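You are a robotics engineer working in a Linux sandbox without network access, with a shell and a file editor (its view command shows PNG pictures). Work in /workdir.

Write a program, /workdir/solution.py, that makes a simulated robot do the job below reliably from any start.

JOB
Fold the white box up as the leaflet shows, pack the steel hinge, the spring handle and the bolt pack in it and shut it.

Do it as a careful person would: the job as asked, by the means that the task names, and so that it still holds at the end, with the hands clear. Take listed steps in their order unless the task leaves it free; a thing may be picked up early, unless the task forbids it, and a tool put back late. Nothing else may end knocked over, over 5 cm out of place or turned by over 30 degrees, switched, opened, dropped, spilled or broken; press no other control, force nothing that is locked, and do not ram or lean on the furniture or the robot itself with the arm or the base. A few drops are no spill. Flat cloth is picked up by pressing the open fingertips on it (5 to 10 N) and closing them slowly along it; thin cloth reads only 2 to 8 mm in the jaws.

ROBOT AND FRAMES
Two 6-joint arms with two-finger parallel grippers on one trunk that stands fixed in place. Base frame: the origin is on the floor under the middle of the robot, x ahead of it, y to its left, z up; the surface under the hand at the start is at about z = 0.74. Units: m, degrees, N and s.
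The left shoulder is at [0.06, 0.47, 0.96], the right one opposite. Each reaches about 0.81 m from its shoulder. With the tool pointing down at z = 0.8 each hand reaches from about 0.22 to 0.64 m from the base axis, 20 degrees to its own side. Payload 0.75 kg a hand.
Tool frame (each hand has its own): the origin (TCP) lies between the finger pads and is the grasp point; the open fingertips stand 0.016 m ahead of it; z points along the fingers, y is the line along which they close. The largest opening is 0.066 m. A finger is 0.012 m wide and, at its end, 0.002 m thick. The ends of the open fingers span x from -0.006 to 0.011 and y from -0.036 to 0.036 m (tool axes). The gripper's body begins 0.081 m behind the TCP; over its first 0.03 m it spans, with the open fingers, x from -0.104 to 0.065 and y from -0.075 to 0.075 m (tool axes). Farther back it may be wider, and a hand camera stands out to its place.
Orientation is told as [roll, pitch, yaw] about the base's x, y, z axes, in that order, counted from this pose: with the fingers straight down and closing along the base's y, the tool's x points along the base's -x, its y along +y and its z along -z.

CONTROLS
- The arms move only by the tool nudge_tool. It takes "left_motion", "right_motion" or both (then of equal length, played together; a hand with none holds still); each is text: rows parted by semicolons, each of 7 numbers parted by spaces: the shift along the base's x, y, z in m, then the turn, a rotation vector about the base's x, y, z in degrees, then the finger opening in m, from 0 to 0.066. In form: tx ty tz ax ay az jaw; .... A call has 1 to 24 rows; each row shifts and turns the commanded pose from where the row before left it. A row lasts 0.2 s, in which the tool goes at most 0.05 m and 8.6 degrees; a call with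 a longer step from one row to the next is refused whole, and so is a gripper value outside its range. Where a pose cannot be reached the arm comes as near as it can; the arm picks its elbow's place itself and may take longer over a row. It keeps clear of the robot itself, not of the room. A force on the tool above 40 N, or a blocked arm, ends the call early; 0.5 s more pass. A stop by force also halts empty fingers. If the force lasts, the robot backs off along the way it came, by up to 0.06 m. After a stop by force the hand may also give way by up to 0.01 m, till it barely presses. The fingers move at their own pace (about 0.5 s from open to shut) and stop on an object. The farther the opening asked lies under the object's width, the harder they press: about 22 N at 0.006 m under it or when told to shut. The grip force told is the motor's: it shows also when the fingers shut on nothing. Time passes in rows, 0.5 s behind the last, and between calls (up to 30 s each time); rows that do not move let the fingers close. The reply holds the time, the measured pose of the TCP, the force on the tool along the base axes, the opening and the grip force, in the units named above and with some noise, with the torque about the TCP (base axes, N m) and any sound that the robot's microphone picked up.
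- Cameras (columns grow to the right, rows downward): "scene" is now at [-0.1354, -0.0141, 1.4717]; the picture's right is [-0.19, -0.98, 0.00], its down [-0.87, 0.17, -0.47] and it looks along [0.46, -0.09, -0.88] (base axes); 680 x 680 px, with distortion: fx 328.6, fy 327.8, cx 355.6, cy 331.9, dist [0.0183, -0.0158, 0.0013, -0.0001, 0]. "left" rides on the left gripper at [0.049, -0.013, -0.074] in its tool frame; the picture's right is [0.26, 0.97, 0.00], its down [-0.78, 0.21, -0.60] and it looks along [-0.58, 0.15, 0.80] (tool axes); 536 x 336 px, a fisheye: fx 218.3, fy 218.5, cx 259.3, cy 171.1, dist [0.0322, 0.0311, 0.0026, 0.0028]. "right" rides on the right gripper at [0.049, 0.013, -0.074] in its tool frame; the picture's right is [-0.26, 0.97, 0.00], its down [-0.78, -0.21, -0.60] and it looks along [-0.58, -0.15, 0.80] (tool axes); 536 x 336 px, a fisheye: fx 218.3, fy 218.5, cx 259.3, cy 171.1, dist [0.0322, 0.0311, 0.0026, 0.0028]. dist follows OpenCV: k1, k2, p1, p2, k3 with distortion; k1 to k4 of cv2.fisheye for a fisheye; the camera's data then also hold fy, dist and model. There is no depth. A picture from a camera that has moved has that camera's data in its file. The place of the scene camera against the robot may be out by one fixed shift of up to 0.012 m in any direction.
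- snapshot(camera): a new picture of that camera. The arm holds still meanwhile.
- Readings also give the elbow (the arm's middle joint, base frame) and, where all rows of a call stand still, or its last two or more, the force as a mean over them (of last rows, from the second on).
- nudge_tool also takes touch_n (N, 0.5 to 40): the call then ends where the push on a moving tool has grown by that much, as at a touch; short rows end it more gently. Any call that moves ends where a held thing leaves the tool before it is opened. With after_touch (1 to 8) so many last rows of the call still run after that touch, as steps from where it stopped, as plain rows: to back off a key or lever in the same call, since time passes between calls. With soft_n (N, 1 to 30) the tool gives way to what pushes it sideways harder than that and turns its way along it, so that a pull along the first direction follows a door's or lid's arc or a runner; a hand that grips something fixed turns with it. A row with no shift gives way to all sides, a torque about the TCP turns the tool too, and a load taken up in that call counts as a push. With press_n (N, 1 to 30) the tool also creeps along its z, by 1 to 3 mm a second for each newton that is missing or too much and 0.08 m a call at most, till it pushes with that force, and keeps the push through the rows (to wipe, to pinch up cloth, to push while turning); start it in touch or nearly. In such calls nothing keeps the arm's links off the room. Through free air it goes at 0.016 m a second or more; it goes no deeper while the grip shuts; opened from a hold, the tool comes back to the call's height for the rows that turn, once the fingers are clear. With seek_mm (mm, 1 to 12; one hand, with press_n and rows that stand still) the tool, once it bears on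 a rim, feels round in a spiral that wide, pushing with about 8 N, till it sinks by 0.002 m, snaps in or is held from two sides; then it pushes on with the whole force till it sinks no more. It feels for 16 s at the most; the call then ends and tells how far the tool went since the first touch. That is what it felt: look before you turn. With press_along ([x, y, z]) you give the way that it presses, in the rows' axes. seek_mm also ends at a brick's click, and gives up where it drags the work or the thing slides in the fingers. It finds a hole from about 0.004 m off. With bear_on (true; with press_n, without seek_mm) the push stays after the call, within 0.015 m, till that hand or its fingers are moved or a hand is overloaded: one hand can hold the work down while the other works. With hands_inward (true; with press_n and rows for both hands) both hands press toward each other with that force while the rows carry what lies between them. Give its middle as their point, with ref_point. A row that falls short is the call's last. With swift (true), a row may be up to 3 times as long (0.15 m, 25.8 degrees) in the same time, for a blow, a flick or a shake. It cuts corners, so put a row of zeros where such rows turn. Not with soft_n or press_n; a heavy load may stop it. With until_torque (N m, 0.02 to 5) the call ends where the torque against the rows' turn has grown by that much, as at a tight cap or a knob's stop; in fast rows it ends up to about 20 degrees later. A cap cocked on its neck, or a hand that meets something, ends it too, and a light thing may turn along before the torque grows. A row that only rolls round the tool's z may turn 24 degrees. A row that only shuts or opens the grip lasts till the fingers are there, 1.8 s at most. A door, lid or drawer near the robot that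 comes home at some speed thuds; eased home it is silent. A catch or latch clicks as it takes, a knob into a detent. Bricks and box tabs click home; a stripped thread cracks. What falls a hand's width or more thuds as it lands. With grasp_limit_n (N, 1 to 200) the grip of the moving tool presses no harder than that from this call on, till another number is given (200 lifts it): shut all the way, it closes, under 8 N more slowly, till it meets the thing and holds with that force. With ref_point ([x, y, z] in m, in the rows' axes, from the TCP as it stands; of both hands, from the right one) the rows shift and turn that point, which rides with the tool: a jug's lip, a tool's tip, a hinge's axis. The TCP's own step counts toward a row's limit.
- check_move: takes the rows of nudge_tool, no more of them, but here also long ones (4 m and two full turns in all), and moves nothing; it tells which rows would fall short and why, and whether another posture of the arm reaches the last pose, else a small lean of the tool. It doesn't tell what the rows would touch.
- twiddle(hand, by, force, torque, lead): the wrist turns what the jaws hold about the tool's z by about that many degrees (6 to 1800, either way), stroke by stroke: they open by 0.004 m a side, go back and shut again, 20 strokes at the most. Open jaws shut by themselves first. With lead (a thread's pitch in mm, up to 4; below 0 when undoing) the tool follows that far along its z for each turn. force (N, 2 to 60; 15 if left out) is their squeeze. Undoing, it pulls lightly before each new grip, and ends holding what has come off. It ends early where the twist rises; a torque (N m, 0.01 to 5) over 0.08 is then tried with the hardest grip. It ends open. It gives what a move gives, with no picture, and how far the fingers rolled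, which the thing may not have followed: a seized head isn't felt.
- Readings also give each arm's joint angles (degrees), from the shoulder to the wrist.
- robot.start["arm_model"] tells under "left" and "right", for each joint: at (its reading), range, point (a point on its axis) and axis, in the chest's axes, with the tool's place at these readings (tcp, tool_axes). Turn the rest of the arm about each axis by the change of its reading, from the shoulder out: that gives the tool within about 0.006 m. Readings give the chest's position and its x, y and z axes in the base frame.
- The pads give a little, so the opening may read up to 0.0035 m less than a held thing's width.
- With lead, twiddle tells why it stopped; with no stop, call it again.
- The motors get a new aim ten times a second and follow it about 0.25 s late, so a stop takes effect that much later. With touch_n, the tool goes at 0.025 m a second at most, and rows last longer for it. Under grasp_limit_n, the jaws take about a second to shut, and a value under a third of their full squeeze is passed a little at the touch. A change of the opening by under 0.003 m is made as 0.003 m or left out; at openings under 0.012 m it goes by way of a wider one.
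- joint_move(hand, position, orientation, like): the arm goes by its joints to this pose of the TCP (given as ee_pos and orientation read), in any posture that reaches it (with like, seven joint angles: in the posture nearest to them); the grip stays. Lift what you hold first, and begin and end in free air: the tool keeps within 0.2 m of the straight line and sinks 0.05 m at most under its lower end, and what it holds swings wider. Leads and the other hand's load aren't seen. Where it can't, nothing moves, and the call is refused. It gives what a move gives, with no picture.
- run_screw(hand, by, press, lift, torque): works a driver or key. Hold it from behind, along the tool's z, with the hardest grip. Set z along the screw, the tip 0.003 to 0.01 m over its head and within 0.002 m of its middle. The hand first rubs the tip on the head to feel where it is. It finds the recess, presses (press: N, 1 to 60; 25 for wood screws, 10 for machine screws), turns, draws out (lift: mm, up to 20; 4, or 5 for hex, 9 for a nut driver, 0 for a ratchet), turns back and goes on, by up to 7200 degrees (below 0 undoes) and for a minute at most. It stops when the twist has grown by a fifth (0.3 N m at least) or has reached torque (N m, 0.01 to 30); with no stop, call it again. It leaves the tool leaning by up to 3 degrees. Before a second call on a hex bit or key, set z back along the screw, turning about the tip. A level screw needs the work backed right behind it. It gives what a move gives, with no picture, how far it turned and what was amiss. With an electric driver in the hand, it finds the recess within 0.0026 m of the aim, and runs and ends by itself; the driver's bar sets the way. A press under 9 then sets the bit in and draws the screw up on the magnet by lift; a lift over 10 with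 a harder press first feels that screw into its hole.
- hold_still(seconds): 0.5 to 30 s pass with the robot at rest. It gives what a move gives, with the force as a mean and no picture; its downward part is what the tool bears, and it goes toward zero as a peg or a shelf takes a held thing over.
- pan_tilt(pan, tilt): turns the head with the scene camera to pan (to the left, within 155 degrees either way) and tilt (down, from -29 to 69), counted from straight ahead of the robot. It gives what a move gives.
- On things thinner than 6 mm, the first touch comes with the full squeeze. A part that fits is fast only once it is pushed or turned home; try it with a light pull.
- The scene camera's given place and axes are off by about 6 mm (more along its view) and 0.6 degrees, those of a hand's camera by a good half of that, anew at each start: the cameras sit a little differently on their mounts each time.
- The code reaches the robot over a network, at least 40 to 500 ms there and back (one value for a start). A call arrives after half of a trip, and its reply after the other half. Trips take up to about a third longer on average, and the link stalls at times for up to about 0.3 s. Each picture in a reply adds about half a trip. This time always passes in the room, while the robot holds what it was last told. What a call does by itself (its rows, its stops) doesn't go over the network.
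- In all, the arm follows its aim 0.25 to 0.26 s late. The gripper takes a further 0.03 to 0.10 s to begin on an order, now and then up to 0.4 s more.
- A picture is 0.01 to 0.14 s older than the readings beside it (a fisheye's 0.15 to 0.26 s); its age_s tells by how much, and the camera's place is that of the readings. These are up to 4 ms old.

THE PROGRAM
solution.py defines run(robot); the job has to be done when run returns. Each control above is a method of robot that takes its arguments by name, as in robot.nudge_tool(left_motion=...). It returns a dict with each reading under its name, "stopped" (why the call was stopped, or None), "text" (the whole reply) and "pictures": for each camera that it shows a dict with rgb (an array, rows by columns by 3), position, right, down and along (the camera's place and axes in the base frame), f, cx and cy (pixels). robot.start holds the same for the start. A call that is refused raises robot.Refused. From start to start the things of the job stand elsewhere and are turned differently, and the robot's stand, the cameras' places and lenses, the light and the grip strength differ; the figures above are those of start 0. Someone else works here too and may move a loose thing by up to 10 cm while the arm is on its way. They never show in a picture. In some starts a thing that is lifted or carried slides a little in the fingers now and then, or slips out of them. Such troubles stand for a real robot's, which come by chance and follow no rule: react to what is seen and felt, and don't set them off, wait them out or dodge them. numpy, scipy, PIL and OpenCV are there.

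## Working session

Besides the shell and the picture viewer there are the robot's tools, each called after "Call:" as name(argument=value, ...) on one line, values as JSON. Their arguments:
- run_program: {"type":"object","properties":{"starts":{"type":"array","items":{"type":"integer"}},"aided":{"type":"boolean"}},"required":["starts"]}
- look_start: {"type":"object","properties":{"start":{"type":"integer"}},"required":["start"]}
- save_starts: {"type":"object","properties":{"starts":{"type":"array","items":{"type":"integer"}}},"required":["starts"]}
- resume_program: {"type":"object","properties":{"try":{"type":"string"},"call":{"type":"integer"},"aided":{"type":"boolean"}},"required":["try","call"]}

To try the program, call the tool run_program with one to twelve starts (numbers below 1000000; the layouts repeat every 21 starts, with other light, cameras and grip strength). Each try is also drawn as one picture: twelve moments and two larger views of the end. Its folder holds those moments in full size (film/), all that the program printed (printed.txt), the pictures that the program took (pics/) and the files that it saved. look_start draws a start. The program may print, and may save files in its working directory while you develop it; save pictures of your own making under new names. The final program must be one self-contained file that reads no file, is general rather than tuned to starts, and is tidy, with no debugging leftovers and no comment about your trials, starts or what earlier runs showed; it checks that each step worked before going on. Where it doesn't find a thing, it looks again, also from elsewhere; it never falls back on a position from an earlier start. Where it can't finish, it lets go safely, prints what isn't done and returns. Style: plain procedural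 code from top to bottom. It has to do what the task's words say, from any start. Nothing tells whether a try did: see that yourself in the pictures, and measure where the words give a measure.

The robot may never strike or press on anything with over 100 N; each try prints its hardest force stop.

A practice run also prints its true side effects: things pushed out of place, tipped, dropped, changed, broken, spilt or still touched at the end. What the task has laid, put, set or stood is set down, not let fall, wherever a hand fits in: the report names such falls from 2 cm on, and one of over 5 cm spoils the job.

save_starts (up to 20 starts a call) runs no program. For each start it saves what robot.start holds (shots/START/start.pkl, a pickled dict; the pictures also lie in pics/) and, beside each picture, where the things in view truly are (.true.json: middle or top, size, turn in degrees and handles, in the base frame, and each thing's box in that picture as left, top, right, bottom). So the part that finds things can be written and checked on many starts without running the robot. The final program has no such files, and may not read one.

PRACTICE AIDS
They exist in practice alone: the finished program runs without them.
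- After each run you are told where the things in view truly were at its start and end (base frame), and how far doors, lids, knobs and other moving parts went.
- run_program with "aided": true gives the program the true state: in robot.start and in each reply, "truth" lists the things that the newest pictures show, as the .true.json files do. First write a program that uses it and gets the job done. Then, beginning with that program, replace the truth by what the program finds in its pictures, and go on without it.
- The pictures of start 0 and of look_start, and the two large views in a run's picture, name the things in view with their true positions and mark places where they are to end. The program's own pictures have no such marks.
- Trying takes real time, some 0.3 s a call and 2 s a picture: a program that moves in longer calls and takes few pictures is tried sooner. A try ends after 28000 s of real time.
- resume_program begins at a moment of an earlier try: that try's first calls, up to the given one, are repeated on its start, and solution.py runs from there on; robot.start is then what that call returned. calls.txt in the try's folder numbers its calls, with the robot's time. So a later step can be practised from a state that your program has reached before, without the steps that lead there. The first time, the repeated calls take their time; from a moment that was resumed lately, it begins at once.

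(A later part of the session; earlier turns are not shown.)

```bash
cd /workdir/dev; cat c_job.py z_run.py dbg2.py mk2.py lg.py
```

```text
# ---------------------------------------------------------------- looking

STANDBY = {'left': tips_at(np.array([0.30, 0.31, 0.96]), tool_axes(-33, 10, 57), OPEN),
           'right': tips_at(np.array([0.30, -0.39, 0.98]), tool_axes(18, 15, 108), OPEN)}

# Survey views: the place on the blank to look at, then which way, how far and how rolled the hand leans.
FIRST_SURVEY = {'left': [((110, 0), 0, 30, 0), ((110, 0), -25, 35, -35), ((110, 0), 20, 35, 40), ((130, 30), -10, 20, 10)],
                'right': [((60, 0), 0, 30, 0), ((60, 0), -20, 20, -50), ((60, 0), 0, 5, -90), ((80, 0), 30, 20, 50)]}
SECOND_SURVEY = {'left': [((60, 0), 20, 30, -20), ((60, 20), 0, 0, -45), ((60, 20), 0, 12, 45), ((100, 0), -50, 45, 45),
                          ((40, -30), -35, 30, 105), ((40, 0), 0, 0, 125)],
                 'right': [((0, -60), 50, 42, 10), ((20, -60), -45, 38, 0), ((20, -30), 0, 28, -90), ((-60, -40), 0, 0, -125),
                           ((-60, -20), 0, 5, 20), ((-60, -30), 0, 0, 130)]}


def room(hand, pose, points=()):
    """How far (mm) the hand stays from the robot's deck, from the leaflet behind the table and from given points."""
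    middles, radii = balls(hand, inverse(hand, *pose[:2]), pose[2])
    along, across = table_place(middles)
    gaps = [np.hypot(np.maximum(middles[:, 0] - DECK_FRONT, 0), np.maximum(middles[:, 2] - DECK_TOP, 0)),
            np.where(along < 0.42, 0.9 * (0.63 + 0.45 * (middles[:, 2] - TABLE) - across), 1),
            np.where(radii > 0.0165, middles[:, 2] - TABLE, 1)]
    if len(points):
        gaps.append(cdist(middles, points).min(1))
    return 1000 * (np.min(gaps, 0) - radii).min()


def viewpoint(hand, target, side, lean, roll, height=0.12):
    """A pose from which the hand's camera sees the target, drawn back as far as the arm's reach needs."""
    toward = heading_of(target - SHOULDER[hand])
    axes = tool_axes(toward + side, lean, toward + 90 + roll)
    tcp, _, _ = tips_at(target - axes[:, 2] * height / cos(lean), axes, OPEN)
    wrist = tcp - WRIST * axes[:, 2] - SHOULDER[hand]
    return tcp - unit(wrist * (1, 1, 0)) * max(np.linalg.norm(wrist) - 0.57, 0) * 1.1, axes, OPEN


def view_from(hand, pose):
    go(**{hand: pose})
    wait(0.5)
    return take(hand)


def stand_by(*hands):
    go(**{hand: STANDBY[hand] for hand in hands})


def let_go():
    """Open both hands, draw them back along their fingers, raise them and put them out of the way."""
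    S['anchored'] = False
    for hand in HANDS:
        take_stock(hand)
        tcp, axes, jaw = S['aim'][hand]
        if np.linalg.norm(tcp - STANDBY[hand][0]) > 0.05:
            jaw = min(OPEN, max(jaw, opening(hand) + 15))
            back = tcp - 0.06 * axes[:, 2]
            high = back + UP * np.clip(TABLE + 0.12 - back[2], 0, 0.12)
            for pose in ((tcp, axes, jaw), (back, axes, jaw), (high, axes, jaw)):
                try:
                    move_hand(hand, pose, step=12, rest=1)
                except RuntimeError as trouble:
                    print('While drawing back:', trouble)
        settle(hand)
        stand_by(hand)


def views_of(target):
    """Views of a place: from the head, again with the arms out of the way, then from each hand in turn."""
    yield take('scene')
    let_go()
    yield take('scene')
    for hand in HANDS:
        view = view_from(hand, viewpoint(hand, target, 0, 25, 0, 0.26))
        stand_by(hand)
        yield view


def look(*scans, turn=30):
    """Find the box anew. Each scan gives ranges for some folds; their angles are measured together."""
    unsure = hanging_on(name for scan in scans for name in scan)
    sure = [number for number in NUMBER.values() if number not in unsure]
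    for view in views_of(S['box'][0]):
        fits = [fit_box(view, guess, sure) for guess in (S['box'], seek_box(view, S['box'], 150, turn))]
        box, _, _, share = max(fits, key=lambda fit: fit[3])
        if share > 0.45:
            S['box'] = box
            for scan in scans:
                S['folds'].update(scan_folds(view, scan, hanging_on(scan)))
            return view
    raise RuntimeError('the box was not found')


def approach(**poses):
    """Bring the hands near their work, and make sure that the box still lies where it did."""
    go(**poses)
    view = take('scene')
    frames = panel_frames(level_frame(S['box']), S['folds'])
    (panels, *_), sought = match_outline(view, frames, range(len(PANELS)), 3)
    if sought > 30 and len(panels) < 0.4 * sought:
        raise RuntimeError('the box has been moved')


def offset_from(box):
    """How far the box lies from that place: in mm along and across the table, and in degrees."""
    return np.r_[1000 * np.array(table_place(S['box'][0] - box[0])), wrap(S['box'][1] - box[1])]


def survey(aims):
    """Picture the flat blank from several postures of each arm, and calibrate if it lay still meanwhile."""
    view = look()
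    before, seen = S['box'], [(view, match_blank(view))]
    for hand in HANDS:
        for (x, y), side, lean, roll in aims[hand]:
            pose = viewpoint(hand, box_point((x, y, 0)), side, lean, roll)
            if ease(hand, pose) > 0 and room(hand, pose) > 10:
                view = view_from(hand, pose)
                seen.append((view, match_blank(view)))
        stand_by(hand)
    look()
    seen = [(view, matches) for view, matches in seen if matches]
    cameras = [view['camera'] for view, _ in seen]
    if np.abs(offset_from(before)).max() > 2.5 or 'scene' not in cameras or min(map(cameras.count, HANDS)) < 2:
        return False
    S['surveys'].append((before, seen))
    calibrate()
    for hand in HANDS:
        settle(hand)
    return True


def first_survey():
    stand_by(*HANDS)
    look(turn=90)
    return survey(FIRST_SURVEY)


def second_survey():
    return survey(SECOND_SURVEY)


# ---------------------------------------------------------------- carrying the parts

# How far off a part's axis (degrees) the fingers may close, and so turn the part into line.
MOST_ASKEW = {'steel hinge': 30, 'spring handle': 40, 'bolt pack': 20}


def find_part(name, *views):
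    """Where a part lies, on the table or on the card, in these views or else in new ones."""
    for view in chain(views, views_of(S['parts'].get(name, (on_table(0.38, 0.4),))[0])):
        for on_card in (False, True):
            place = seek_part(view, name, on_table(0.3, 0.42), 300, on_card)
            if place:
                S['parts'][name] = place
                return place
    raise RuntimeError(f'the {name} was not found')


def grip(name, middle, heading, lean, jaw, height=0, back=0):
    """The hand round a part that lies along a heading, leaning that way; so many mm higher and farther back."""
    axes = rz(heading) @ ry(-lean) @ FINGERS_DOWN
    tcp = middle - axes @ (0.004, 0, 0.006)
    lowest = min((axes @ (x, 0, TIP))[2] for x in (-0.001, 0.009))
    tcp[2] = TABLE - lowest + (height + (3.5 if name == 'steel hinge' else 1.5)) / 1000
    return tcp - back / 1000 * axes[:, 2], axes, jaw


def box_edges(box):
    return placed(panel_frames(level_frame(box), S['folds']), EDGE_PANEL, EDGE_POINT)


def plan_carry(name, goals):
    """The best hand, turn against the part, lean and goal for carrying it, and the least room (mm) that they leave."""
    (middle, heading), width = S['parts'][name], PARTS[name][3]
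    others = [part_corners(other, place) for other, place in S['parts'].items() if other != name]
    points = np.concatenate([box_edges(S['box'])] + others)
    points = points[points[:, 2] > TABLE + 0.02]
    askew = [skew for skew in range(-40, 41, 10) if abs(skew) <= MOST_ASKEW[name]]
    best = (-np.inf,)
    for hand, flip, skew, lean in product(HANDS, (0, 180), askew, range(0, 53, 4)):
        def margin(jaw, *place):
            low, high = (grip(name, *place, lean, jaw, height) for height in (0, 80))
            return min(ease(hand, low), ease(hand, high), room(hand, low, points) + 4, 15)

        cost = 0.1 * lean + 0.3 * abs(skew)
        first = margin(width + 24, middle, heading + flip + skew)
        for rank, goal in enumerate(goals[hand] if first - cost > best[0] else ()):
            least = min(first, margin(width + 6, *goal))
            if least - cost - rank > best[0]:
                best = least - cost - rank, hand, flip + skew, lean, goal, least
    if len(best) == 1:
        raise RuntimeError(f'there is no free place for the {name}')
    return best[1:]


def carry_part(name, hand, turn, lean, goal, floor, over):
    """Pick a part up, carry it so many mm over the table and set it down on a floor of that height."""
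    width, (middle, heading) = PARTS[name][3], S['parts'][name]
    above = grip(name, middle, heading + turn, lean, OPEN, 25, 95)
    seen = seek_part(view_from(hand, above), name, middle, 20)
    if seen and np.linalg.norm(seen[0] - middle) < 0.02 and abs(wrap(seen[1] - heading, 180)) < 15:
        middle, heading = seen[0], heading + wrap(seen[1] - heading, 180)
    else:
        stand_by(hand)
        if np.linalg.norm(find_part(name)[0] - middle) > 0.005:
            return
        go(**{hand: above})
    source = middle, heading + turn
    jaw = min(OPEN, width + 26 + abs(wrap(turn, 180)) / 2)
    move_hand(hand, [grip(name, *source, lean, jaw, 0, back) for back in (50, 0)], step=14)
    set_jaw(hand, 0)
    if width - 8 < opening(hand) < width + 22:
        move_hand(hand, grip(name, *source, lean, 0, over), step=12)
        go(**{hand: grip(name, *goal, lean, 0, over)})
        move_hand(hand, [grip(name, *goal, lean, 0, floor + height) for height in (12, 0)], step=10, rest=1)
    set_jaw(hand, min(OPEN, max(width, opening(hand)) + 10))
    tcp, axes, jaw = S['aim'][hand]
    back = 0.04 * axes[:, 2]
    move_hand(hand, [(tcp + 0.03 * UP - back / 4, axes, jaw), (tcp + 0.08 * UP - back, axes, jaw)], step=15)
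    stand_by(hand)


def work_places():
    """Where the box is to lie: for its first side, for its second, and for all the rest."""
    return [(on_table(along, S['edge'] + across), heading)
            for along, across, heading in ((0.26, 0.058, 51), (0.31, 0.072, 48), (0.275, 0.068, 78))]


def blend(a, b, part):
    return a[0] + (b[0] - a[0]) * part, a[1] + (b[1] - a[1]) * part


def swept_by_work():
    """Points of the table that the blank will pass over, or the hand that lifts its far side."""
    stops = [S['box']] + work_places()
    points = [box_edges(blend(a, b, part))[::2] for a, b in zip(stops, stops[1:]) for part in np.linspace(0, 1, 7)]
    reach = np.stack(np.broadcast_arrays(*np.mgrid[-110:30:15, -235:-140:15], 0), -1).reshape(-1, 3)
    return np.concatenate(points + [stops[1][0] + reach @ rz(stops[1][1]).T / 1000])


def clearance(name, middles, headings, tree):
    """How far (mm) a part at each of these places would lie from the nearest of the points."""
    length, width = PARTS[name][:2]
    axis = np.stack([cos(headings), sin(headings)], -1) * (length - 0.6 * width) / 2000
    return 1000 * np.min([tree.query(middles[..., :2] + k * axis)[0] for k in (-1, -0.5, 0, 0.5, 1)], 0) - width / 2


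def free_places(name, view, swept, enough):
    """For each hand, the free places on the table where it best reaches the part again; enough mm of room will do."""
    table = on_table(*np.mgrid[0.05:0.8:0.005, 0.15:0.7:0.005])
    taken = sample(~(view['wood'] & view['clear']), project(view, table)) > 0.7
    taken &= np.linalg.norm(table - S['parts'][name][0], axis=-1) > 0.065
    along, across = table_place(table)
    taken |= (along < 0.13) | (along > S['end']) | (across < S['edge']) | (across > 0.64)
    tree = cKDTree(np.r_[table[taken], swept][:, :2])
    spots, places = table[::2, ::2][~taken[::2, ::2]], {hand: [] for hand in HANDS}
    for hand in HANDS:
        away = (spots - SHOULDER[hand])[:, :2]
        headings = heading_of(away.T)
        free = clearance(name, spots, headings, tree)
        worth = np.minimum(free, enough) - 150 * np.maximum(np.linalg.norm(away, axis=1) - 0.58, 0)
        worth[free < 14] = -np.inf
        while worth.max() > -np.inf and len(places[hand]) < 6:
            best = worth.argmax()
            places[hand] += [(spots[best], headings[best] + turn) for turn in (0, 180)]
            worth[np.linalg.norm(spots - spots[best], axis=1) < 0.045] = -np.inf
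    return places


def clear_the_way():
    """Set aside those parts that lie where the box is to be folded."""
    for _ in range(10):
        view = look()
        measure_table(view)
        swept = swept_by_work()
        tree = cKDTree(swept[:, :2])
        in_way = [name for name in PARTS if clearance(name, *find_part(name, view), tree) < 12]
        if not in_way:
            return True
        plans = [(name, *plan_carry(name, free_places(name, view, swept, 32))) for name in in_way]
        *plan, least = max(plans, key=lambda plan: min(plan[-1], 5))
        if least < -5:
            raise RuntimeError(f'the {plan[0]} is out of reach')
        carry_part(*plan, 0, 35)
    return False


# ---------------------------------------------------------------- the job

STEPS = [('measure the blank', first_survey), ('clear the way', clear_the_way), ('bring the blank to the edge', tow),
         ('measure the blank there', second_survey), ('raise the far side', raise_far_side),
         ('raise the near side', raise_near_side), ('fold the front ears in', fold_front_ears),
         ('fold the back ears in', fold_back_ears), ('roll the front wall', roll_front), ('click its tabs home', click_tabs),
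         ('raise the back wall', raise_back_wall), ('fold the wings', crease_wings), ('fold the flap', crease_flap),
         ('pack the parts', pack), ('raise the lid', raise_lid), ('tuck the wings in', tuck_wings),
         ('tuck the flap in', tuck_flap), ('press the lid shut', press_lid)]


def given_place(picture):
    u, _, v = np.linalg.svd([picture['right'], picture['down'], picture['along']])
    return u @ v, np.array(picture['position'], float)


def begin(robot):
    S.clear()
    S.update(robot=robot, reply=robot.start, heard=[], told={}, aim={}, way={}, wood={}, parts={}, surveys=[],
             errors={'left': np.zeros(16), 'right': np.zeros(16), 'scene': np.zeros(6)},
             mount={'scene': given_place(robot.start['pictures']['scene'])},
             box=(on_table(0.1, 0.4), 45.0), folds=dict.fromkeys(PANELS, 0.0), end=0.64, anchored=False)
    for hand in HANDS:
        (tcp, tool), (axes, eye) = reading(hand), given_place(robot.start['pictures'][hand])
        S['mount'][hand] = axes @ tool, (eye - tcp) @ tool
        S['aim'][hand] = tcp, tool, OPEN
    for hand in HANDS:
        settle(hand)


def carry_out(task, step):
    """Try a step until its own check says that it has worked."""
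    for _ in range(3):
        try:
            if step():
                return True
            print(f'It did not yet work to {task}.')
        except (RuntimeError, S['robot'].Refused) as trouble:
            print(f'Trouble while trying to {task}: {trouble}')
        let_go()
    return False


def run(robot):
    begin(robot)
    for number, (task, step) in enumerate(STEPS):
        if not carry_out(task, step):
            print('Not done:', '; '.join(task for task, _ in STEPS[number:]))
            return
    print('The box is folded, packed and shut.')


import pickle, base64, traceback, time
T = {}; LOG = []; STATES = {}; D = {'calls': 0}
SHORT = {'right side': 'RS', 'left side': 'LS', 'right front ear': 'RF', 'left front ear': 'LF', 'right back ear': 'RB', 'left back ear': 'LB', 'front wall': 'FW', 'wall top': 'WT', 'inner wall': 'IW', 'back wall': 'BW', 'lid': 'LID', 'left lid wing': 'LW', 'right lid wing': 'RW', 'lid flap': 'FL'}
MINE = dict(zip(['near side', 'far side', 'near front ear', 'far front ear', 'near back ear', 'far back ear', 'front wall', 'wall top', 'inner wall', 'back wall', 'lid', 'far wing', 'near wing', 'flap'], SHORT.values()))
def fmt(v, f='%.0f'): return ','.join(f % x for x in np.ravel(v))
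def light(): return {k: v for k, v in S.items() if k not in ('robot', 'reply', 'surveys')}
def slim(r): return {k: v for k, v in r.items() if k not in ('pictures', 'text', 'truth', 'arm_model')}
class Proxy:
    def __init__(s, r): s.r = r; s.start = r.start; s.Refused = r.Refused
    def __getattr__(s, k):
        def f(**kw):
            rep = getattr(s.r, k)(**kw); D['calls'] += 1
            for t in rep.get('truth', []): T[t['name'].replace('white box ', '')] = t
            if k == 'snapshot': LOG.append({'snap': kw['camera'], 'n': D['calls'], 'step': D.get('step'), 'pic': rep['pictures'][kw['camera']], 'rep': slim(S['reply']), 'T': dict(T), 'S': pickle.dumps(light())})
            else:
                odd = [l[:160] for l in rep['text'].split('\n') if l and not l.startswith(('clock', 'left_', 'right_', 'chest', 'head', 'stops so far')) and 'joints allow' not in l]
                if odd: print('   !!', D['calls'], odd)
            return rep
        return f
def true_box():
    t = T['white box']; return np.array([*t['centre'][:2], 0.74]), wrap(t['yaw'] - 90.0)
def tstate():
    if 'white box' not in T: return ''
    c, a = true_box()
    return 's%.0f n%.0f a%.0f%s ' % (*(1000 * np.array(table_place(c))), a, ' TILT%s' % T['white box']['tilt'] if T['white box']['tilt'] else '') + ' '.join('%s%.0f' % (v, T[k]['now']) for k, v in SHORT.items() if k in T and abs(T[k]['now']) > 1.5)
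def hook(name, after):
    f = globals()[name]
    def g(*a, **k):
        r = f(*a, **k); after(r, *a, **k); return r
    globals()[name] = g
TRUE = {n: k for n, v in MINE.items() for k, w in SHORT.items() if v == w}
def on_look(r, *scans, **k):
    e = ''; notes = []
    if 'white box' in T:
        off = offset_from(true_box())
        if D['step'] in ('first_survey', 'clear_the_way', 'tow', 'second_survey'): S['base'] = off
        e = fmt(off - S['base'])
        if CHEAT and np.abs(off - S['base']).max() > 6:
            c, a = true_box(); S['box'] = c + on_table(*S['base'][:2] / 1000) - on_table(0, 0), a + S['base'][2]; e += ' BADBOX'
    for n in [n for sc in scans for n in sc]:
        t = T.get(TRUE[n], {}).get('now'); bad = t is not None and abs(t - S['folds'][n]) > 10
        notes.append('%s~%.0f%s' % (MINE[n], S['folds'][n], '(BAD)' if bad else ''))
        if bad and CHEAT: S['folds'][n] = t
    line = '%3d look %s %s %s | %s' % (D['calls'], r['camera'][0], e, ' '.join(notes), tstate())
    if line[4:] != D.get('lastlook'): print(line)
    D['lastlook'] = line[4:]
def on_move(r, left=None, right=None, **k):
    s = '%3d   %s' % (D['calls'], tstate())
    for h, p in zip(HANDS, (left, right)):
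        if p:
            tcp, R = actual(h); a = S['box'][1]
            s += ' | %s %s e %s F %s j%.0f' % (h[0], fmt(in_box_axes(tcp + TIP * R[:, 2])), fmt(rz(-a) @ (tcp - S['aim'][h][0]) * 1000), fmt(rz(-a) @ S['reply'][h + '_contact_force']), opening(h))
    D.setdefault('trace', []).append(s)
def on_cal(r):
    S['base'] = offset_from(true_box()) if 'white box' in T else 0
    print('    cal views', [len(seen) for _, seen in S['surveys']], 'base', fmt(S['base'], '%.1f'), 'edge %.3f' % S.get('edge', 0))
def on_carry(r, name, hand, turn, lean, goal, *a):
    style = (turn, lean)
    t = T.get(name); print('%3d carry %s %s %s to %s' % (D['calls'], name, hand, style, fmt(1000 * np.array(table_place(goal[0])))), 'was off ' + fmt((np.array(t['centre'][:2]) - goal[0][:2]) * 1000) if t else '')
hook('look', on_look); hook('move', on_move); hook('calibrate', on_cal); hook('carry_part', on_carry)
_print = print
def print(*a):
    _print(*a); D.setdefault('trace', []).append('## ' + ' '.join(map(str, a)))
def run(robot):
    robot = Proxy(robot); names = [f.__name__ for _, f in STEPS]; todo = STAGES or names
    try:
        if RESUME:
            S.update(pickle.loads(base64.b64decode(RESUME[1]))); D['calls'] = S.pop('calls'); S.update(robot=robot, reply=robot.start, surveys=[])
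            todo = STAGES or names[names.index(RESUME[0]):]
        else: begin(robot)
        for name in todo:
            STATES[name] = pickle.dumps(dict(light(), calls=D['calls'])); D['step'] = name; print('==', name, D['calls'])
            if not carry_out(name, globals()[name]): print('FAILED', name); break
        STATES['end'] = pickle.dumps(dict(light(), calls=D['calls']))
    except Exception: print(traceback.format_exc()[-900:])
    print('end', D['calls'], tstate())
    pickle.dump(LOG, open('log.pkl', 'wb')); pickle.dump(STATES, open('states.pkl', 'wb')); open('trace.txt', 'w').write('\n'.join(D.get('trace', [])))
    if not RESUME: pickle.dump([(b, [({k: v for k, v in view.items() if not (isinstance(v, np.ndarray) and v.ndim == 2)}, m) for view, m in seen]) for b, seen in S['surveys']], open('surveys.pkl', 'wb'))
#!/usr/bin/env python3
"""mk2.py [-r RUN STAGE] [-t stage,stage] [-f final] [-x extra.py]"""
import sys,pickle,base64,glob,py_compile,argparse
a=argparse.ArgumentParser();a.add_argument('-r',nargs=2);a.add_argument('-t');a.add_argument('-f',action='store_true');a.add_argument('-x');a.add_argument('-c',action='store_true');a=a.parse_args()
src=''.join(open('/workdir/dev/'+f).read() for f in ['a_kin.py','b_see.py','c_job.py','d_fold.py','z_run.py']+([a.x] if a.x else [])+([] if a.f else ['dbg2.py']))
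if not a.f:
    res=None
    if a.r:
        d=sorted(glob.glob('/workdir/runs/%s*'%a.r[0]))[0]; st=pickle.load(open(d+'/states.pkl','rb'))[a.r[1]]
        res=(a.r[1],base64.b64encode(st).decode()); print('try',d.split('/')[-1],'call',pickle.loads(st)['calls'])
    src+='\nCHEAT = %r'%a.c
    src+='\nRESUME = %r\nSTAGES = %r\n'%(res,a.t.split(',') if a.t else None)
open('/workdir/solution.py','w').write(src); py_compile.compile('/workdir/solution.py',doraise=True)
exec(open('/workdir/dev/tb.py').read())
def load(run):
    return pickle.load(open(sorted(glob.glob('/workdir/runs/%s*'%run))[0]+'/log.pkl','rb'))
def enter(e):
    S.clear(); S.update(pickle.loads(e['S'])); S['reply']=e['rep']; v=interpret(e['pic'],e['snap'])
    tf={n:0.0 for n in PANELS}; tf.update({TN[k]:t['now'] for k,t in e['T'].items() if k in TN})
    b=tbox(e['T']); base=S.get('base',np.zeros(3))
    return v,(b[0]+on_table(*base[:2]/1000)-on_table(0,0),b[1]+base[2]),tf
def crop(view,at,z=4,size=(150,110)):
    c=project(view,at)-np.array(size)/2
    return cv2.warpAffine(view['rgb'][:,:,::-1].copy(),np.array([[z,0,-z*c[0]],[0,z,-z*c[1]]]),(size[0]*z,size[1]*z),flags=cv2.INTER_CUBIC)
```

```bash
cd /workdir/dev; cat d_fold.py
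```

```text
# ---------------------------------------------------------------- bringing the blank to the table's edge

# Degrees by which the fingertip turns in a slot before it takes the blank along.
TWIST_PLAY = 14


def tow_once(goal):
    """Put a fingertip in the far slot and draw the blank toward the goal."""
    def finger(x, y, z, twist=0):
        lean = np.clip(200 * (np.linalg.norm((S['box'][0] - SHOULDER['right'])[:2]) - 0.43), 12, 30)
        return at(x, y, z, (lean, 0), twist, 30, -1)

    start, path, press = S['box'], [], dict(press_n=3, press_along=DOWN)
    play = np.clip(in_box_axes(goal[0] + rz(goal[1]) @ (0.075, -0.05, 0))[1] + 50, -11, 11)
    twist = -TWIST_PLAY if np.linalg.norm(goal[0] - start[0]) > 0.06 else np.clip(2 * (goal[1] - start[1]), -TWIST_PLAY, TWIST_PLAY)
    approach(right=finger(62, -50, 40))
    move(right=finger(62, -50, 5), step=10)
    move(right=finger(62, -50, 5), rest=3, **press)
    move(right=finger(86, -50, 5), step=4, **press)
    for part in np.linspace(0, 1, 9)[1:]:
        S['box'] = blend(start, goal, part)
        path.append(finger(86 - 8 * part, -50 + play * min(1, 3 * part), 5, twist * min(1, 2 * part)))
    move(right=path, step=7, turn=3, **press)
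    lag = (path[-1][0] - actual('right')[0]) * (1, 1, 0)
    move(right=(path[-1][0] + lag,) + path[-1][1:], step=4, **press)
    move(right=path[-1], step=4, **press)
    lift_off('right', (-10, 0, 45))
    stand_by('right')


def overhang():
    """How far (mm) the spot where the near side is pressed down lies beyond the table's edge."""
    return 1000 * (S['edge'] - table_place(box_point((65, 118, 0)))[1])


def tow():
    """Bring the flat blank to the table's edge, so that its near side overhangs."""
    goal = work_places()[0]
    for _ in range(5):
        look()
        along, _, turn = offset_from(goal)
        if abs(along) < 24 and abs(turn) < 10 and 52 < overhang() < 88:
            return True
        tow_once(goal)
    return False


# ---------------------------------------------------------------- sides and ears

# Card springs back to about two thirds of its deepest bend, if that is kept up for so many seconds.
CREASE_TIME = 8
ANY_FOLD = np.arange(0, 121, 4)


def standing(*names):
    """Look whether these panels stand up."""
    look(*({name: ANY_FOLD} for name in names))
    return all(S['folds'][name] > 55 for name in names)


def on_far_side(angle, jaw=0, out=19, rise=0):
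    """The hand round the far side when that stands at an angle, so many mm from its crease."""
    upright = at(-35, -86.5, 1.5 + out, (20, 0), 90, jaw)
    return shifted(swung(upright, (0, -86.5, 1.5), (-1, 0, 0), angle - 90), rise * UP)


def pinch_far_side(angle):
    approach(right=on_far_side(angle, 50, 90))
    move(right=on_far_side(angle, 50), step=15)
    set_jaw('right', 0)


def slide_by_far_side(goal):
    start, path = S['box'], []
    for part in np.linspace(0, 1, 6):
        S['box'] = blend(start, goal, part)
        path.append(on_far_side(85, rise=1))
    move(right=path, step=10, turn=4)
    set_jaw('right', 30)
    move(right=on_far_side(85, 30, 90), step=20)
    stand_by('right')


def bring_to(goal):
    """Slide the box to a place by its standing far side."""
    for _ in range(4):
        if (np.abs(offset_from(goal)) < (12, 8, 4)).all():
            return
        pinch_far_side(85)
        slide_by_far_side(goal)
        look({'far side': ANY_FOLD})
    raise RuntimeError('the box does not come to its place')


def raise_far_side():
    """Tip the blank over the table's edge, so that a finger gets under the far side, and fold that up."""
    def thumb(z):
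        return at(65, 118, z, (-15, -10), 90)

    if standing('far side'):
        return True
    if S['folds']['far side'] > 25:
        pinch_far_side(45)
    elif tow():
        under = on_far_side(42, OPEN, 16, 19)
        approach(left=thumb(60), right=shifted(under, (0, -45, 50)))
        move(left=thumb(12), right=shifted(under, (0, -45, 0)), step=15)
        move(left=thumb(3 - 0.105 * overhang()), step=5)
        move(right=under, step=10)
        set_jaw('right', 0)
        move(left=thumb(90), right=on_far_side(45), step=10)
    else:
        return False
    move(right=[on_far_side(angle) for angle in (*range(55, 136, 10), *range(125, 84, -10))], step=10, turn=6)
    slide_by_far_side(work_places()[1])
    stand_by('left')
    return standing('far side')


def crease_side(finger, first):
    """Push a side over with a fingertip, from a first angle to well past upright, and let it come back."""
    move(left=[finger(angle) for angle in (*range(first, 141, 10), 148)], step=10)
    wait(CREASE_TIME)
    move(left=[finger(angle) for angle in range(140, 69, -10)] + [shifted(finger(70), 45 * UP)], step=12)


def raise_near_side():
    """Hook the near side up where it overhangs, then crease the far one as deeply."""
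    def near(angle):
        return at(42, 86.5 + 42 * cos(angle), 1.5 + 42 * sin(angle), (-28, -25 + max(angle, 0) / 10), 90, 40, 1)

    def far(angle):
        return at(42, -86.5 - 44 * cos(angle), 1.5 + 44 * sin(angle), (-26, -40 + angle / 6), 95)

    if standing('near side', 'far side'):
        return True
    bring_to(work_places()[1])
    holding, outside = at(-25, -3, 6, (24, 5), 10), shifted(near(-20), (0, 34, 0))
    approach(left=shifted(outside, 95 * UP), right=shifted(holding, 85 * UP))
    move(left=outside, step=20)
    hold_down('right', holding, 10)
    crease_side(near, -20)
    go(left=shifted(far(60), (0, -22, 50)))
    move(left=shifted(far(60), (0, -22, 5)), step=15)
    crease_side(far, 60)
    lift_off('right', 80 * UP)
    stand_by(*HANDS)
    return standing('near side', 'far side')


def fold_ear(hand, side, end):
    """Pinch an ear from above and swing it in, well past its place."""
    sx, sy = ENDS[end], SIDES[side]

    def pinch(angle, jaw=0, z=30):
        flat = at(sx * 105.3, sy * 86.5, z, (0, 0), 270 if (side, end) == ('far', 'front') else 90, jaw)
        return swung(swung(flat, (sx * 78.3, sy * 86.5, 0), (0, 0, -sx * sy), angle), (0, sy * 86.5, 1.5), (sy, 0, 0), -3)

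    first = S['folds'][f'{side} {end} ear']
    go(**{hand: pinch(first, 50, 85)})
    move_hand(hand, pinch(first, 50), step=15)
    set_jaw(hand, 0)
    move_hand(hand, [pinch(angle) for angle in np.linspace(first, 149, 12)], step=10)
    wait(CREASE_TIME)
    move_hand(hand, [pinch(angle) for angle in np.linspace(149, 85, 5)], step=10)
    set_jaw(hand, 25)
    move_hand(hand, pinch(85, 25, 90), step=20)


def fold_ears(end, hand, helper, holding):
    ears = {side: f'{side} {end} ear' for side in SIDES}
    if standing(*ears.values()):
        return True
    bring_to(work_places()[2])
    approach(**{helper: shifted(holding(), 85 * UP)})
    hold_down(helper, holding(), 6)
    for side, ear in ears.items():
        if S['folds'][ear] <= 55:
            fold_ear(hand, side, end)
    lift_off(helper, 90 * UP)
    stand_by(*HANDS)
    return standing(*ears.values())


def fold_front_ears():
    return fold_ears('front', 'left', 'right', lambda: at(-150, -10, 6, (10, 0), 90))


def fold_back_ears():
    return fold_ears('back', 'right', 'left', lambda: at(115, -40, 6, (-20, 0), 0))


# ---------------------------------------------------------------- the front wall

def on_floor():
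    return at(-17, -15, 6, (20, 12), -10)


def astride_front(z, lean, jaw):
    return at(77, 8, z, (lean, -10), 0, jaw)


def front_is_rolled():
    look({'front wall': np.arange(0, 91, 10), 'wall top': np.arange(0, 91, 28), 'inner wall': np.arange(0, 100, 24)})
    return S['folds']['front wall'] >= 80 and S['folds']['wall top'] + S['folds']['inner wall'] > 150


def roll_front():
    """Hook the front wall up at the table's edge and roll the inner wall over the ears."""
    def hook(angle):
        radius = 97 - angle / 20
        lean = -50 + 0.4 * max(angle, 0), 5 - 0.17 * angle
        return at(81.5 + radius * cos(angle), 35 - 0.3 * angle, radius * sin(angle), lean, 0)

    def inner_finger(x, z, jaw, lean):
        return at(x, 8, z, (lean, -10), 0, jaw, -1)

    if front_is_rolled():
        return True
    bring_to(work_places()[2])
    outside = at(225, 35, -28, (-50, 5), 0)
    approach(left=shifted(outside, 88 * UP), right=shifted(on_floor(), 85 * UP))
    move(left=outside, step=20)
    hold_down('right', on_floor(), 10)
    move(left=[hook(angle) for angle in (-17, -10, 0, 10)], step=8)
    move(left=[hook(angle) for angle in range(20, 81, 10)], step=10)
    over = (95, 92), (80, 92), (66, 89), (54, 83), (48, 75), (54, 68), (56, 61)
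    servo('left', [inner_finger(x, z, 60, -18) for x, z in over], 14)
    down = (58, 54, 60, -15), (56, 46, 58, -12), (54, 38, 52, -9), (54, 30, 42, -6), (59, 23, 30, -4)
    servo('left', [inner_finger(*place) for place in down], 8)
    move(left=[astride_front(14, 0, 40), astride_front(8, 0, 40)], step=5, rest=1)
    squeeze_front()
    lift_off('right', 80 * UP)
    stand_by(*HANDS)
    S['folds'].update({'near side': 89, 'far side': 89, 'near front ear': 90, 'far front ear': 90})
    return front_is_rolled()


def squeeze_front():
    """Squeeze both front walls together at their foot, and roll the hand so that it draws the inner one down."""
    for place in (10, -3, 30), (12, -6, 0), (12, -6, 0), (10, 0, 0), (7, 6, 0), (4, 10, 0), (8, 0, 30):
        move(left=astride_front(*place), step=5, rest=2)
    move(left=astride_front(80, -10, 30), step=15)


def click_tabs():
    """Press on the wall's top and squeeze it again until both tabs have been heard to click home."""
    def clicked():
        return ' '.join(S['heard']).count('click') >= 2

    S['folds'].update({'front wall': 90, 'wall top': 82, 'inner wall': 98})
    if not clicked():
        look()
        approach(left=astride_front(80, -10, 0))
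        for y in (-40, 40):
            top = at(75, y, 57, (0, -12), -90)
            move(left=shifted(top, 20 * UP))
            move(left=top, step=8)
            move(left=top, rest=8, press_n=12, press_along=DOWN)
            lift_off('left', 25 * UP)
    if not clicked():
        move(left=[astride_front(80, -10, 40), astride_front(10, 0, 40)], step=15)
        squeeze_front()
    stand_by('left')
    return clicked()


# ---------------------------------------------------------------- lid, wings and flap

LID_SCAN = {'back wall': np.arange(0, 97, 4), 'lid': np.arange(0, 33, 4)}


def on_front_wall(jaw=0, z=12):
    return at(78, -10, z, (0, -12), 0, jaw)


def anchor():
    """Hold the tray by its front wall with the left hand."""
    if not S['anchored']:
        approach(left=on_front_wall(40, 80))
        move(left=on_front_wall(40), step=15)
        set_jaw('left', 0)
        S['anchored'] = True


def lid_axes(wall, lid):
    """The lid's crease, the way along the lid and its inward normal, with the back wall and the lid at these angles."""
    crease = np.array([-81.5 - 53 * cos(wall), 0, 1.5 + 53 * sin(wall)])
    return crease, np.array([-cos(wall + lid), 0, sin(wall + lid)]), np.array([sin(wall + lid), 0, cos(wall + lid)])


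def raise_back_wall():
    """Tip the tray so that a finger gets under the flap, and fold the back wall and the lid up with it."""
    def finger(x, z, lean=45):
        return at(x, -40, z, (lean, 12), 90)

    def arc(angle, radius):
        return finger(-81.5 - radius * cos(angle), radius * sin(angle))

    def tipped(angle):
        return swung(on_front_wall(), (81.5, 0, 0), (0, 1, 0), angle)

    look(LID_SCAN)
    anchor()
    go(right=finger(-375, 90))
    move(right=finger(-360, 20), step=15)
    move(left=[tipped(5), tipped(11)], turn=3)
    move(right=finger(-305, 20), step=15)
    move(left=[tipped(8), tipped(4), tipped(0), on_front_wall(z=10)], right=[arc(angle, 222) for angle in (10, 15, 20, 25)], step=15)
    move(right=[arc(angle, 222 - angle / 5) for angle in range(35, 96, 10)], step=20)
    move(right=[finger(-40, 198), finger(-12, 188)], step=15)
    wait(CREASE_TIME)
    move(right=[finger(-80, 205), finger(-150, 200), finger(-230, 185), finger(-300, 200, 35)], step=20)
    stand_by('right')
    look(LID_SCAN)
    return S['folds']['back wall'] > 25


def crease_wing(side):
    """Pinch a wing from the lid's free end, lift the lid by it to where the wrist turns well, and bend the wing in."""
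    def pinch(lid, angle, jaw=0, back=0):
        _, along, inward = lid_axes(*lifted)
        out = np.array([0, SIDES[side] * cos(angle), 0]) + inward * sin(angle)
        crease, way, _ = lid_axes(*lid)
        return pointing(crease + (112 + back) * way + (0, SIDES[side] * 82.5, 0) + 27 * out, -along, np.cross(along, out), jaw)

    resting, lifted, first = (S['folds']['back wall'], S['folds']['lid']), (50, 14), S['folds'][side + ' wing']
    go(right=pinch(resting, first, 60, 105))
    move(right=pinch(resting, first, 60), step=15)
    set_jaw('right', 0)
    move(right=[pinch(lifted, angle) for angle in np.linspace(first, 115, 10)], step=10)
    wait(CREASE_TIME)
    move(right=[pinch(lifted, angle) for angle in np.linspace(115, 60, 5)] + [pinch(resting, 60)], step=10)
    set_jaw('right', 25)
    move(right=pinch(resting, 60, 25, 105), step=20)


def crease_wings():
    wings = [side + ' wing' for side in SIDES]
    look(LID_SCAN, *({wing: ANY_FOLD} for wing in wings))
    anchor()
    for side in ('far', 'near'):
        if S['folds'][side + ' wing'] < 45:
            crease_wing(side)
    stand_by('right')
    S['folds'].update(dict.fromkeys(wings, 60))
    look(LID_SCAN, *({wing: ANY_FOLD} for wing in wings))
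    return all(S['folds'][wing] >= 45 for wing in wings)


def crease_flap():
    """Bend the flap in, and the lid back meanwhile, so that the hand stays clear of the tray."""
    def pinch(lowered, angle, jaw=0, back=0):
        crease, along, inward = lid_axes(S['folds']['back wall'] - 18 * lowered, S['folds']['lid'] - 12 * lowered)
        out = along * cos(angle) + inward * sin(angle)
        way = -out * cos(20) + (0, sin(20), 0)
        return pointing(crease + 153 * along + 18 * out - back * way, way, np.cross((0, 1, 0), out), jaw)

    look(LID_SCAN, {'flap': ANY_FOLD})
    anchor()
    first = S['folds']['flap']
    go(right=pinch(0, first, 60, 60))
    move(right=pinch(0, first, 60), step=15)
    set_jaw('right', 0)
    move(right=[pinch(part, first + (100 - first) * part) for part in np.linspace(0, 1, 11)], step=10)
    wait(CREASE_TIME)
    move(right=[pinch(1 - part, 100 - 45 * part) for part in np.linspace(0, 1, 6)], step=10)
    set_jaw('right', 30)
    move(right=pinch(0, 55, 30, 50), step=20)
    set_jaw('left', 30)
    move(left=on_front_wall(30, 90), step=15)
    S['anchored'] = False
    stand_by(*HANDS)
    S['folds']['flap'] = 54
    look(LID_SCAN, {'flap': ANY_FOLD})
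    return S['folds']['flap'] >= 35


# ---------------------------------------------------------------- packing

def free_slots(name, packed):
    """Places in the tray for a part: the handle along the back wall, the others side by side before it."""
    if name == 'spring handle':
        slots = [(-34, y, turn) for y in (0, -10, -19, 15) for turn in (90, 270)]
    else:
        taken = [in_box_axes(S['parts'][other][0])[1] for other in packed if other != 'spring handle']
        aside = 35 if name == 'steel hinge' else 27
        slots = [(21, y, turn) for y in (-aside, aside) if all(y * other < 0 for other in taken) for turn in (0, 180)]
    return [(box_point((x, y, 0)), S['box'][1] + turn) for x, y, turn in slots]


def in_tray(name):
    x, y, _ = in_box_axes(part_corners(name, S['parts'][name])).T
    return -82 < x.min() and x.max() < 68 and np.abs(y).max() < 76


def pack():
    """Set the parts in the tray one by one; one that is hard to reach is first brought nearer."""
    brought = []
    for _ in range(9):
        view = look(LID_SCAN)
        for name in PARTS:
            find_part(name, view)
        packed = [name for name in PARTS if in_tray(name)]
        if len(packed) == len(PARTS):
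            return True
        plans = [(name, *plan_carry(name, dict.fromkeys(HANDS, free_slots(name, packed))))
                 for name in PARTS if name not in packed]
        name, *plan, least = max(plans, key=lambda plan: min(plan[-1], 1))
        if least > (-8 if name in brought else -2):
            carry_part(name, *plan, 3, 80)
            continue
        *plan, least = plan_carry(name, free_places(name, view, box_edges(S['box']), 70))
        if least < -5 or brought.count(name) > 1:
            raise RuntimeError(f'the {name} is out of reach')
        carry_part(name, *plan, 0, 35)
        brought.append(name)
    return False


# ---------------------------------------------------------------- shutting

def behind_lid(wall, lid, out, inside=-1.5, lean=45):
    """The shut fingers so many mm out from the lid's crease and inside of its plane."""
    crease, along, inward = lid_axes(wall, lid)
    x, _, z = crease + out * along + inside * inward
    return at(x, -25, z, (lean, 12), -90)


def round_edge(edge, outward, inward, out, away, slant):
    """The open jaws astride an edge of the lid: one finger on the lid, the other outside of what hangs on the edge."""
    across, deep = outward * cos(22) + inward * sin(22), inward * cos(22) - outward * sin(22)
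    depth = (OPEN * sin(22) - 1.5 - away) / cos(22)
    return edge + out * outward + depth * deep - OPEN / 2 * across, deep, across


def on_wing(side, wall, lid, out, away=0):
    crease, along, inward = lid_axes(wall, lid)
    sy = SIDES[side]
    slant = min(68, 186 - wall - lid) if side == 'near' else 126 - wall - lid
    edge = crease + (105 + 5 * sy) * along + (0, 82.5 * sy, 0)
    point, deep, across = round_edge(edge, np.array([0, sy, 0]), inward, out, away, slant)
    return pointing(point - 6 * sin(slant) * deep, cos(slant) * deep - sin(slant) * along, across, OPEN)


def on_flap(lid, out, away=0):
    crease, along, inward = lid_axes(90, lid)
    point, deep, across = round_edge(crease + 153 * along + (0, 10, 0), along, inward, out, away, 0)
    return pointing(point, cos(15) * deep - (0, sin(15), 0), across, OPEN)


def raise_lid():
    look(LID_SCAN)
    approach(right=behind_lid(25, 10, 225, 30, 52))
    move(right=[behind_lid(25, 10, 205, -35, 52), behind_lid(25, 10, 135, -25, 52)], step=20)
    move(right=[behind_lid(wall, 12, 135, -10, 52) for wall in (45, 60, 75)], step=20)
    move(right=[behind_lid(88, 15, 125), behind_lid(92, 22, 115)], step=20)
    wait(CREASE_TIME / 2)
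    move(right=behind_lid(75, 14, 115, -25), step=20)
    move(right=behind_lid(60, 14, 160, -60), step=20)
    stand_by('right')
    look(LID_SCAN)
    return S['folds']['back wall'] > 55


def tuck_wings():
    """Squeeze both wings in by the lid's corners and lower the lid till they are between the sides."""
    def both(*places):
        return {'left': [on_wing('near', *place) for place in places], 'right': [on_wing('far', *place) for place in places]}

    look(LID_SCAN)
    approach(left=on_wing('near', 88, 18, 125, 25), right=on_wing('far', 75, 14, 35, 25))
    move(right=[on_wing('far', 75, 14, 35), on_wing('far', 88, 18, 35)], step=15)
    move(left=on_wing('near', 88, 18, 35, 25), step=20)
    for place in (88, 18, 35), (88, 18, 5), (88, 18, -22), (91, 26, -22), (91, 34, -22), (91, 42, -22), (91, 52, -20), (91, 62, -10):
        move(**both(place), step=10)
    move(**both((91, 62, 20, 5), (91, 62, 30, 40), (91, 62, 50, 80)), step=12)
    stand_by(*HANDS)
    S['folds'].update({'near wing': 90, 'far wing': 90, 'near back ear': 90, 'far back ear': 90})
    look({'back wall': np.arange(62, 95, 4), 'lid': np.arange(0, 93, 4)})
    return S['folds']['lid'] > 45


def tuck_flap():
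    """Squeeze the flap in by the lid's front edge and lower it behind the front wall; the other hand backs the box."""
    def backing(x, z=22):
        return at(x, -10, z, (30, 15), -90)

    approach(left=on_flap(60, 42, 50), right=backing(-125, 70))
    move(left=on_flap(60, 42, 14), right=[backing(-110), backing(-88)], step=12)
    for lid, out, away, x in ((60, 42, 2, -86), (61, 22, 0, -82), (62, 0, 0, -76), (64, -18, 0, -70), (70, -20, 0, -70),
                              (76, -20, 0, -70), (80, -12, 0, -74), (80, 12, 0, -86)):
        move(left=on_flap(lid, out, away), right=backing(x), step=8)
    move(left=[on_flap(80, 15, 40), on_flap(80, 15, 80)], right=[backing(-120, 60), backing(-150, 120)], step=12)
    stand_by(*HANDS)
    S['folds']['flap'] = 90
    look({'back wall': np.arange(82, 95, 4), 'lid': np.arange(0, 97, 3)})
    return S['folds']['lid'] > 70


def press_lid():
    def finger(z):
        return at(45, 0, z, (-10, -15), 0)

    approach(left=finger(110))
    move(left=[finger(80), finger(57)], step=8)
    wait(CREASE_TIME)
    move(left=finger(120), step=15)
    stand_by('left')
    look({'back wall': np.arange(82, 95, 4), 'lid': np.arange(60, 97, 2)})
    return S['folds']['lid'] > 85
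```

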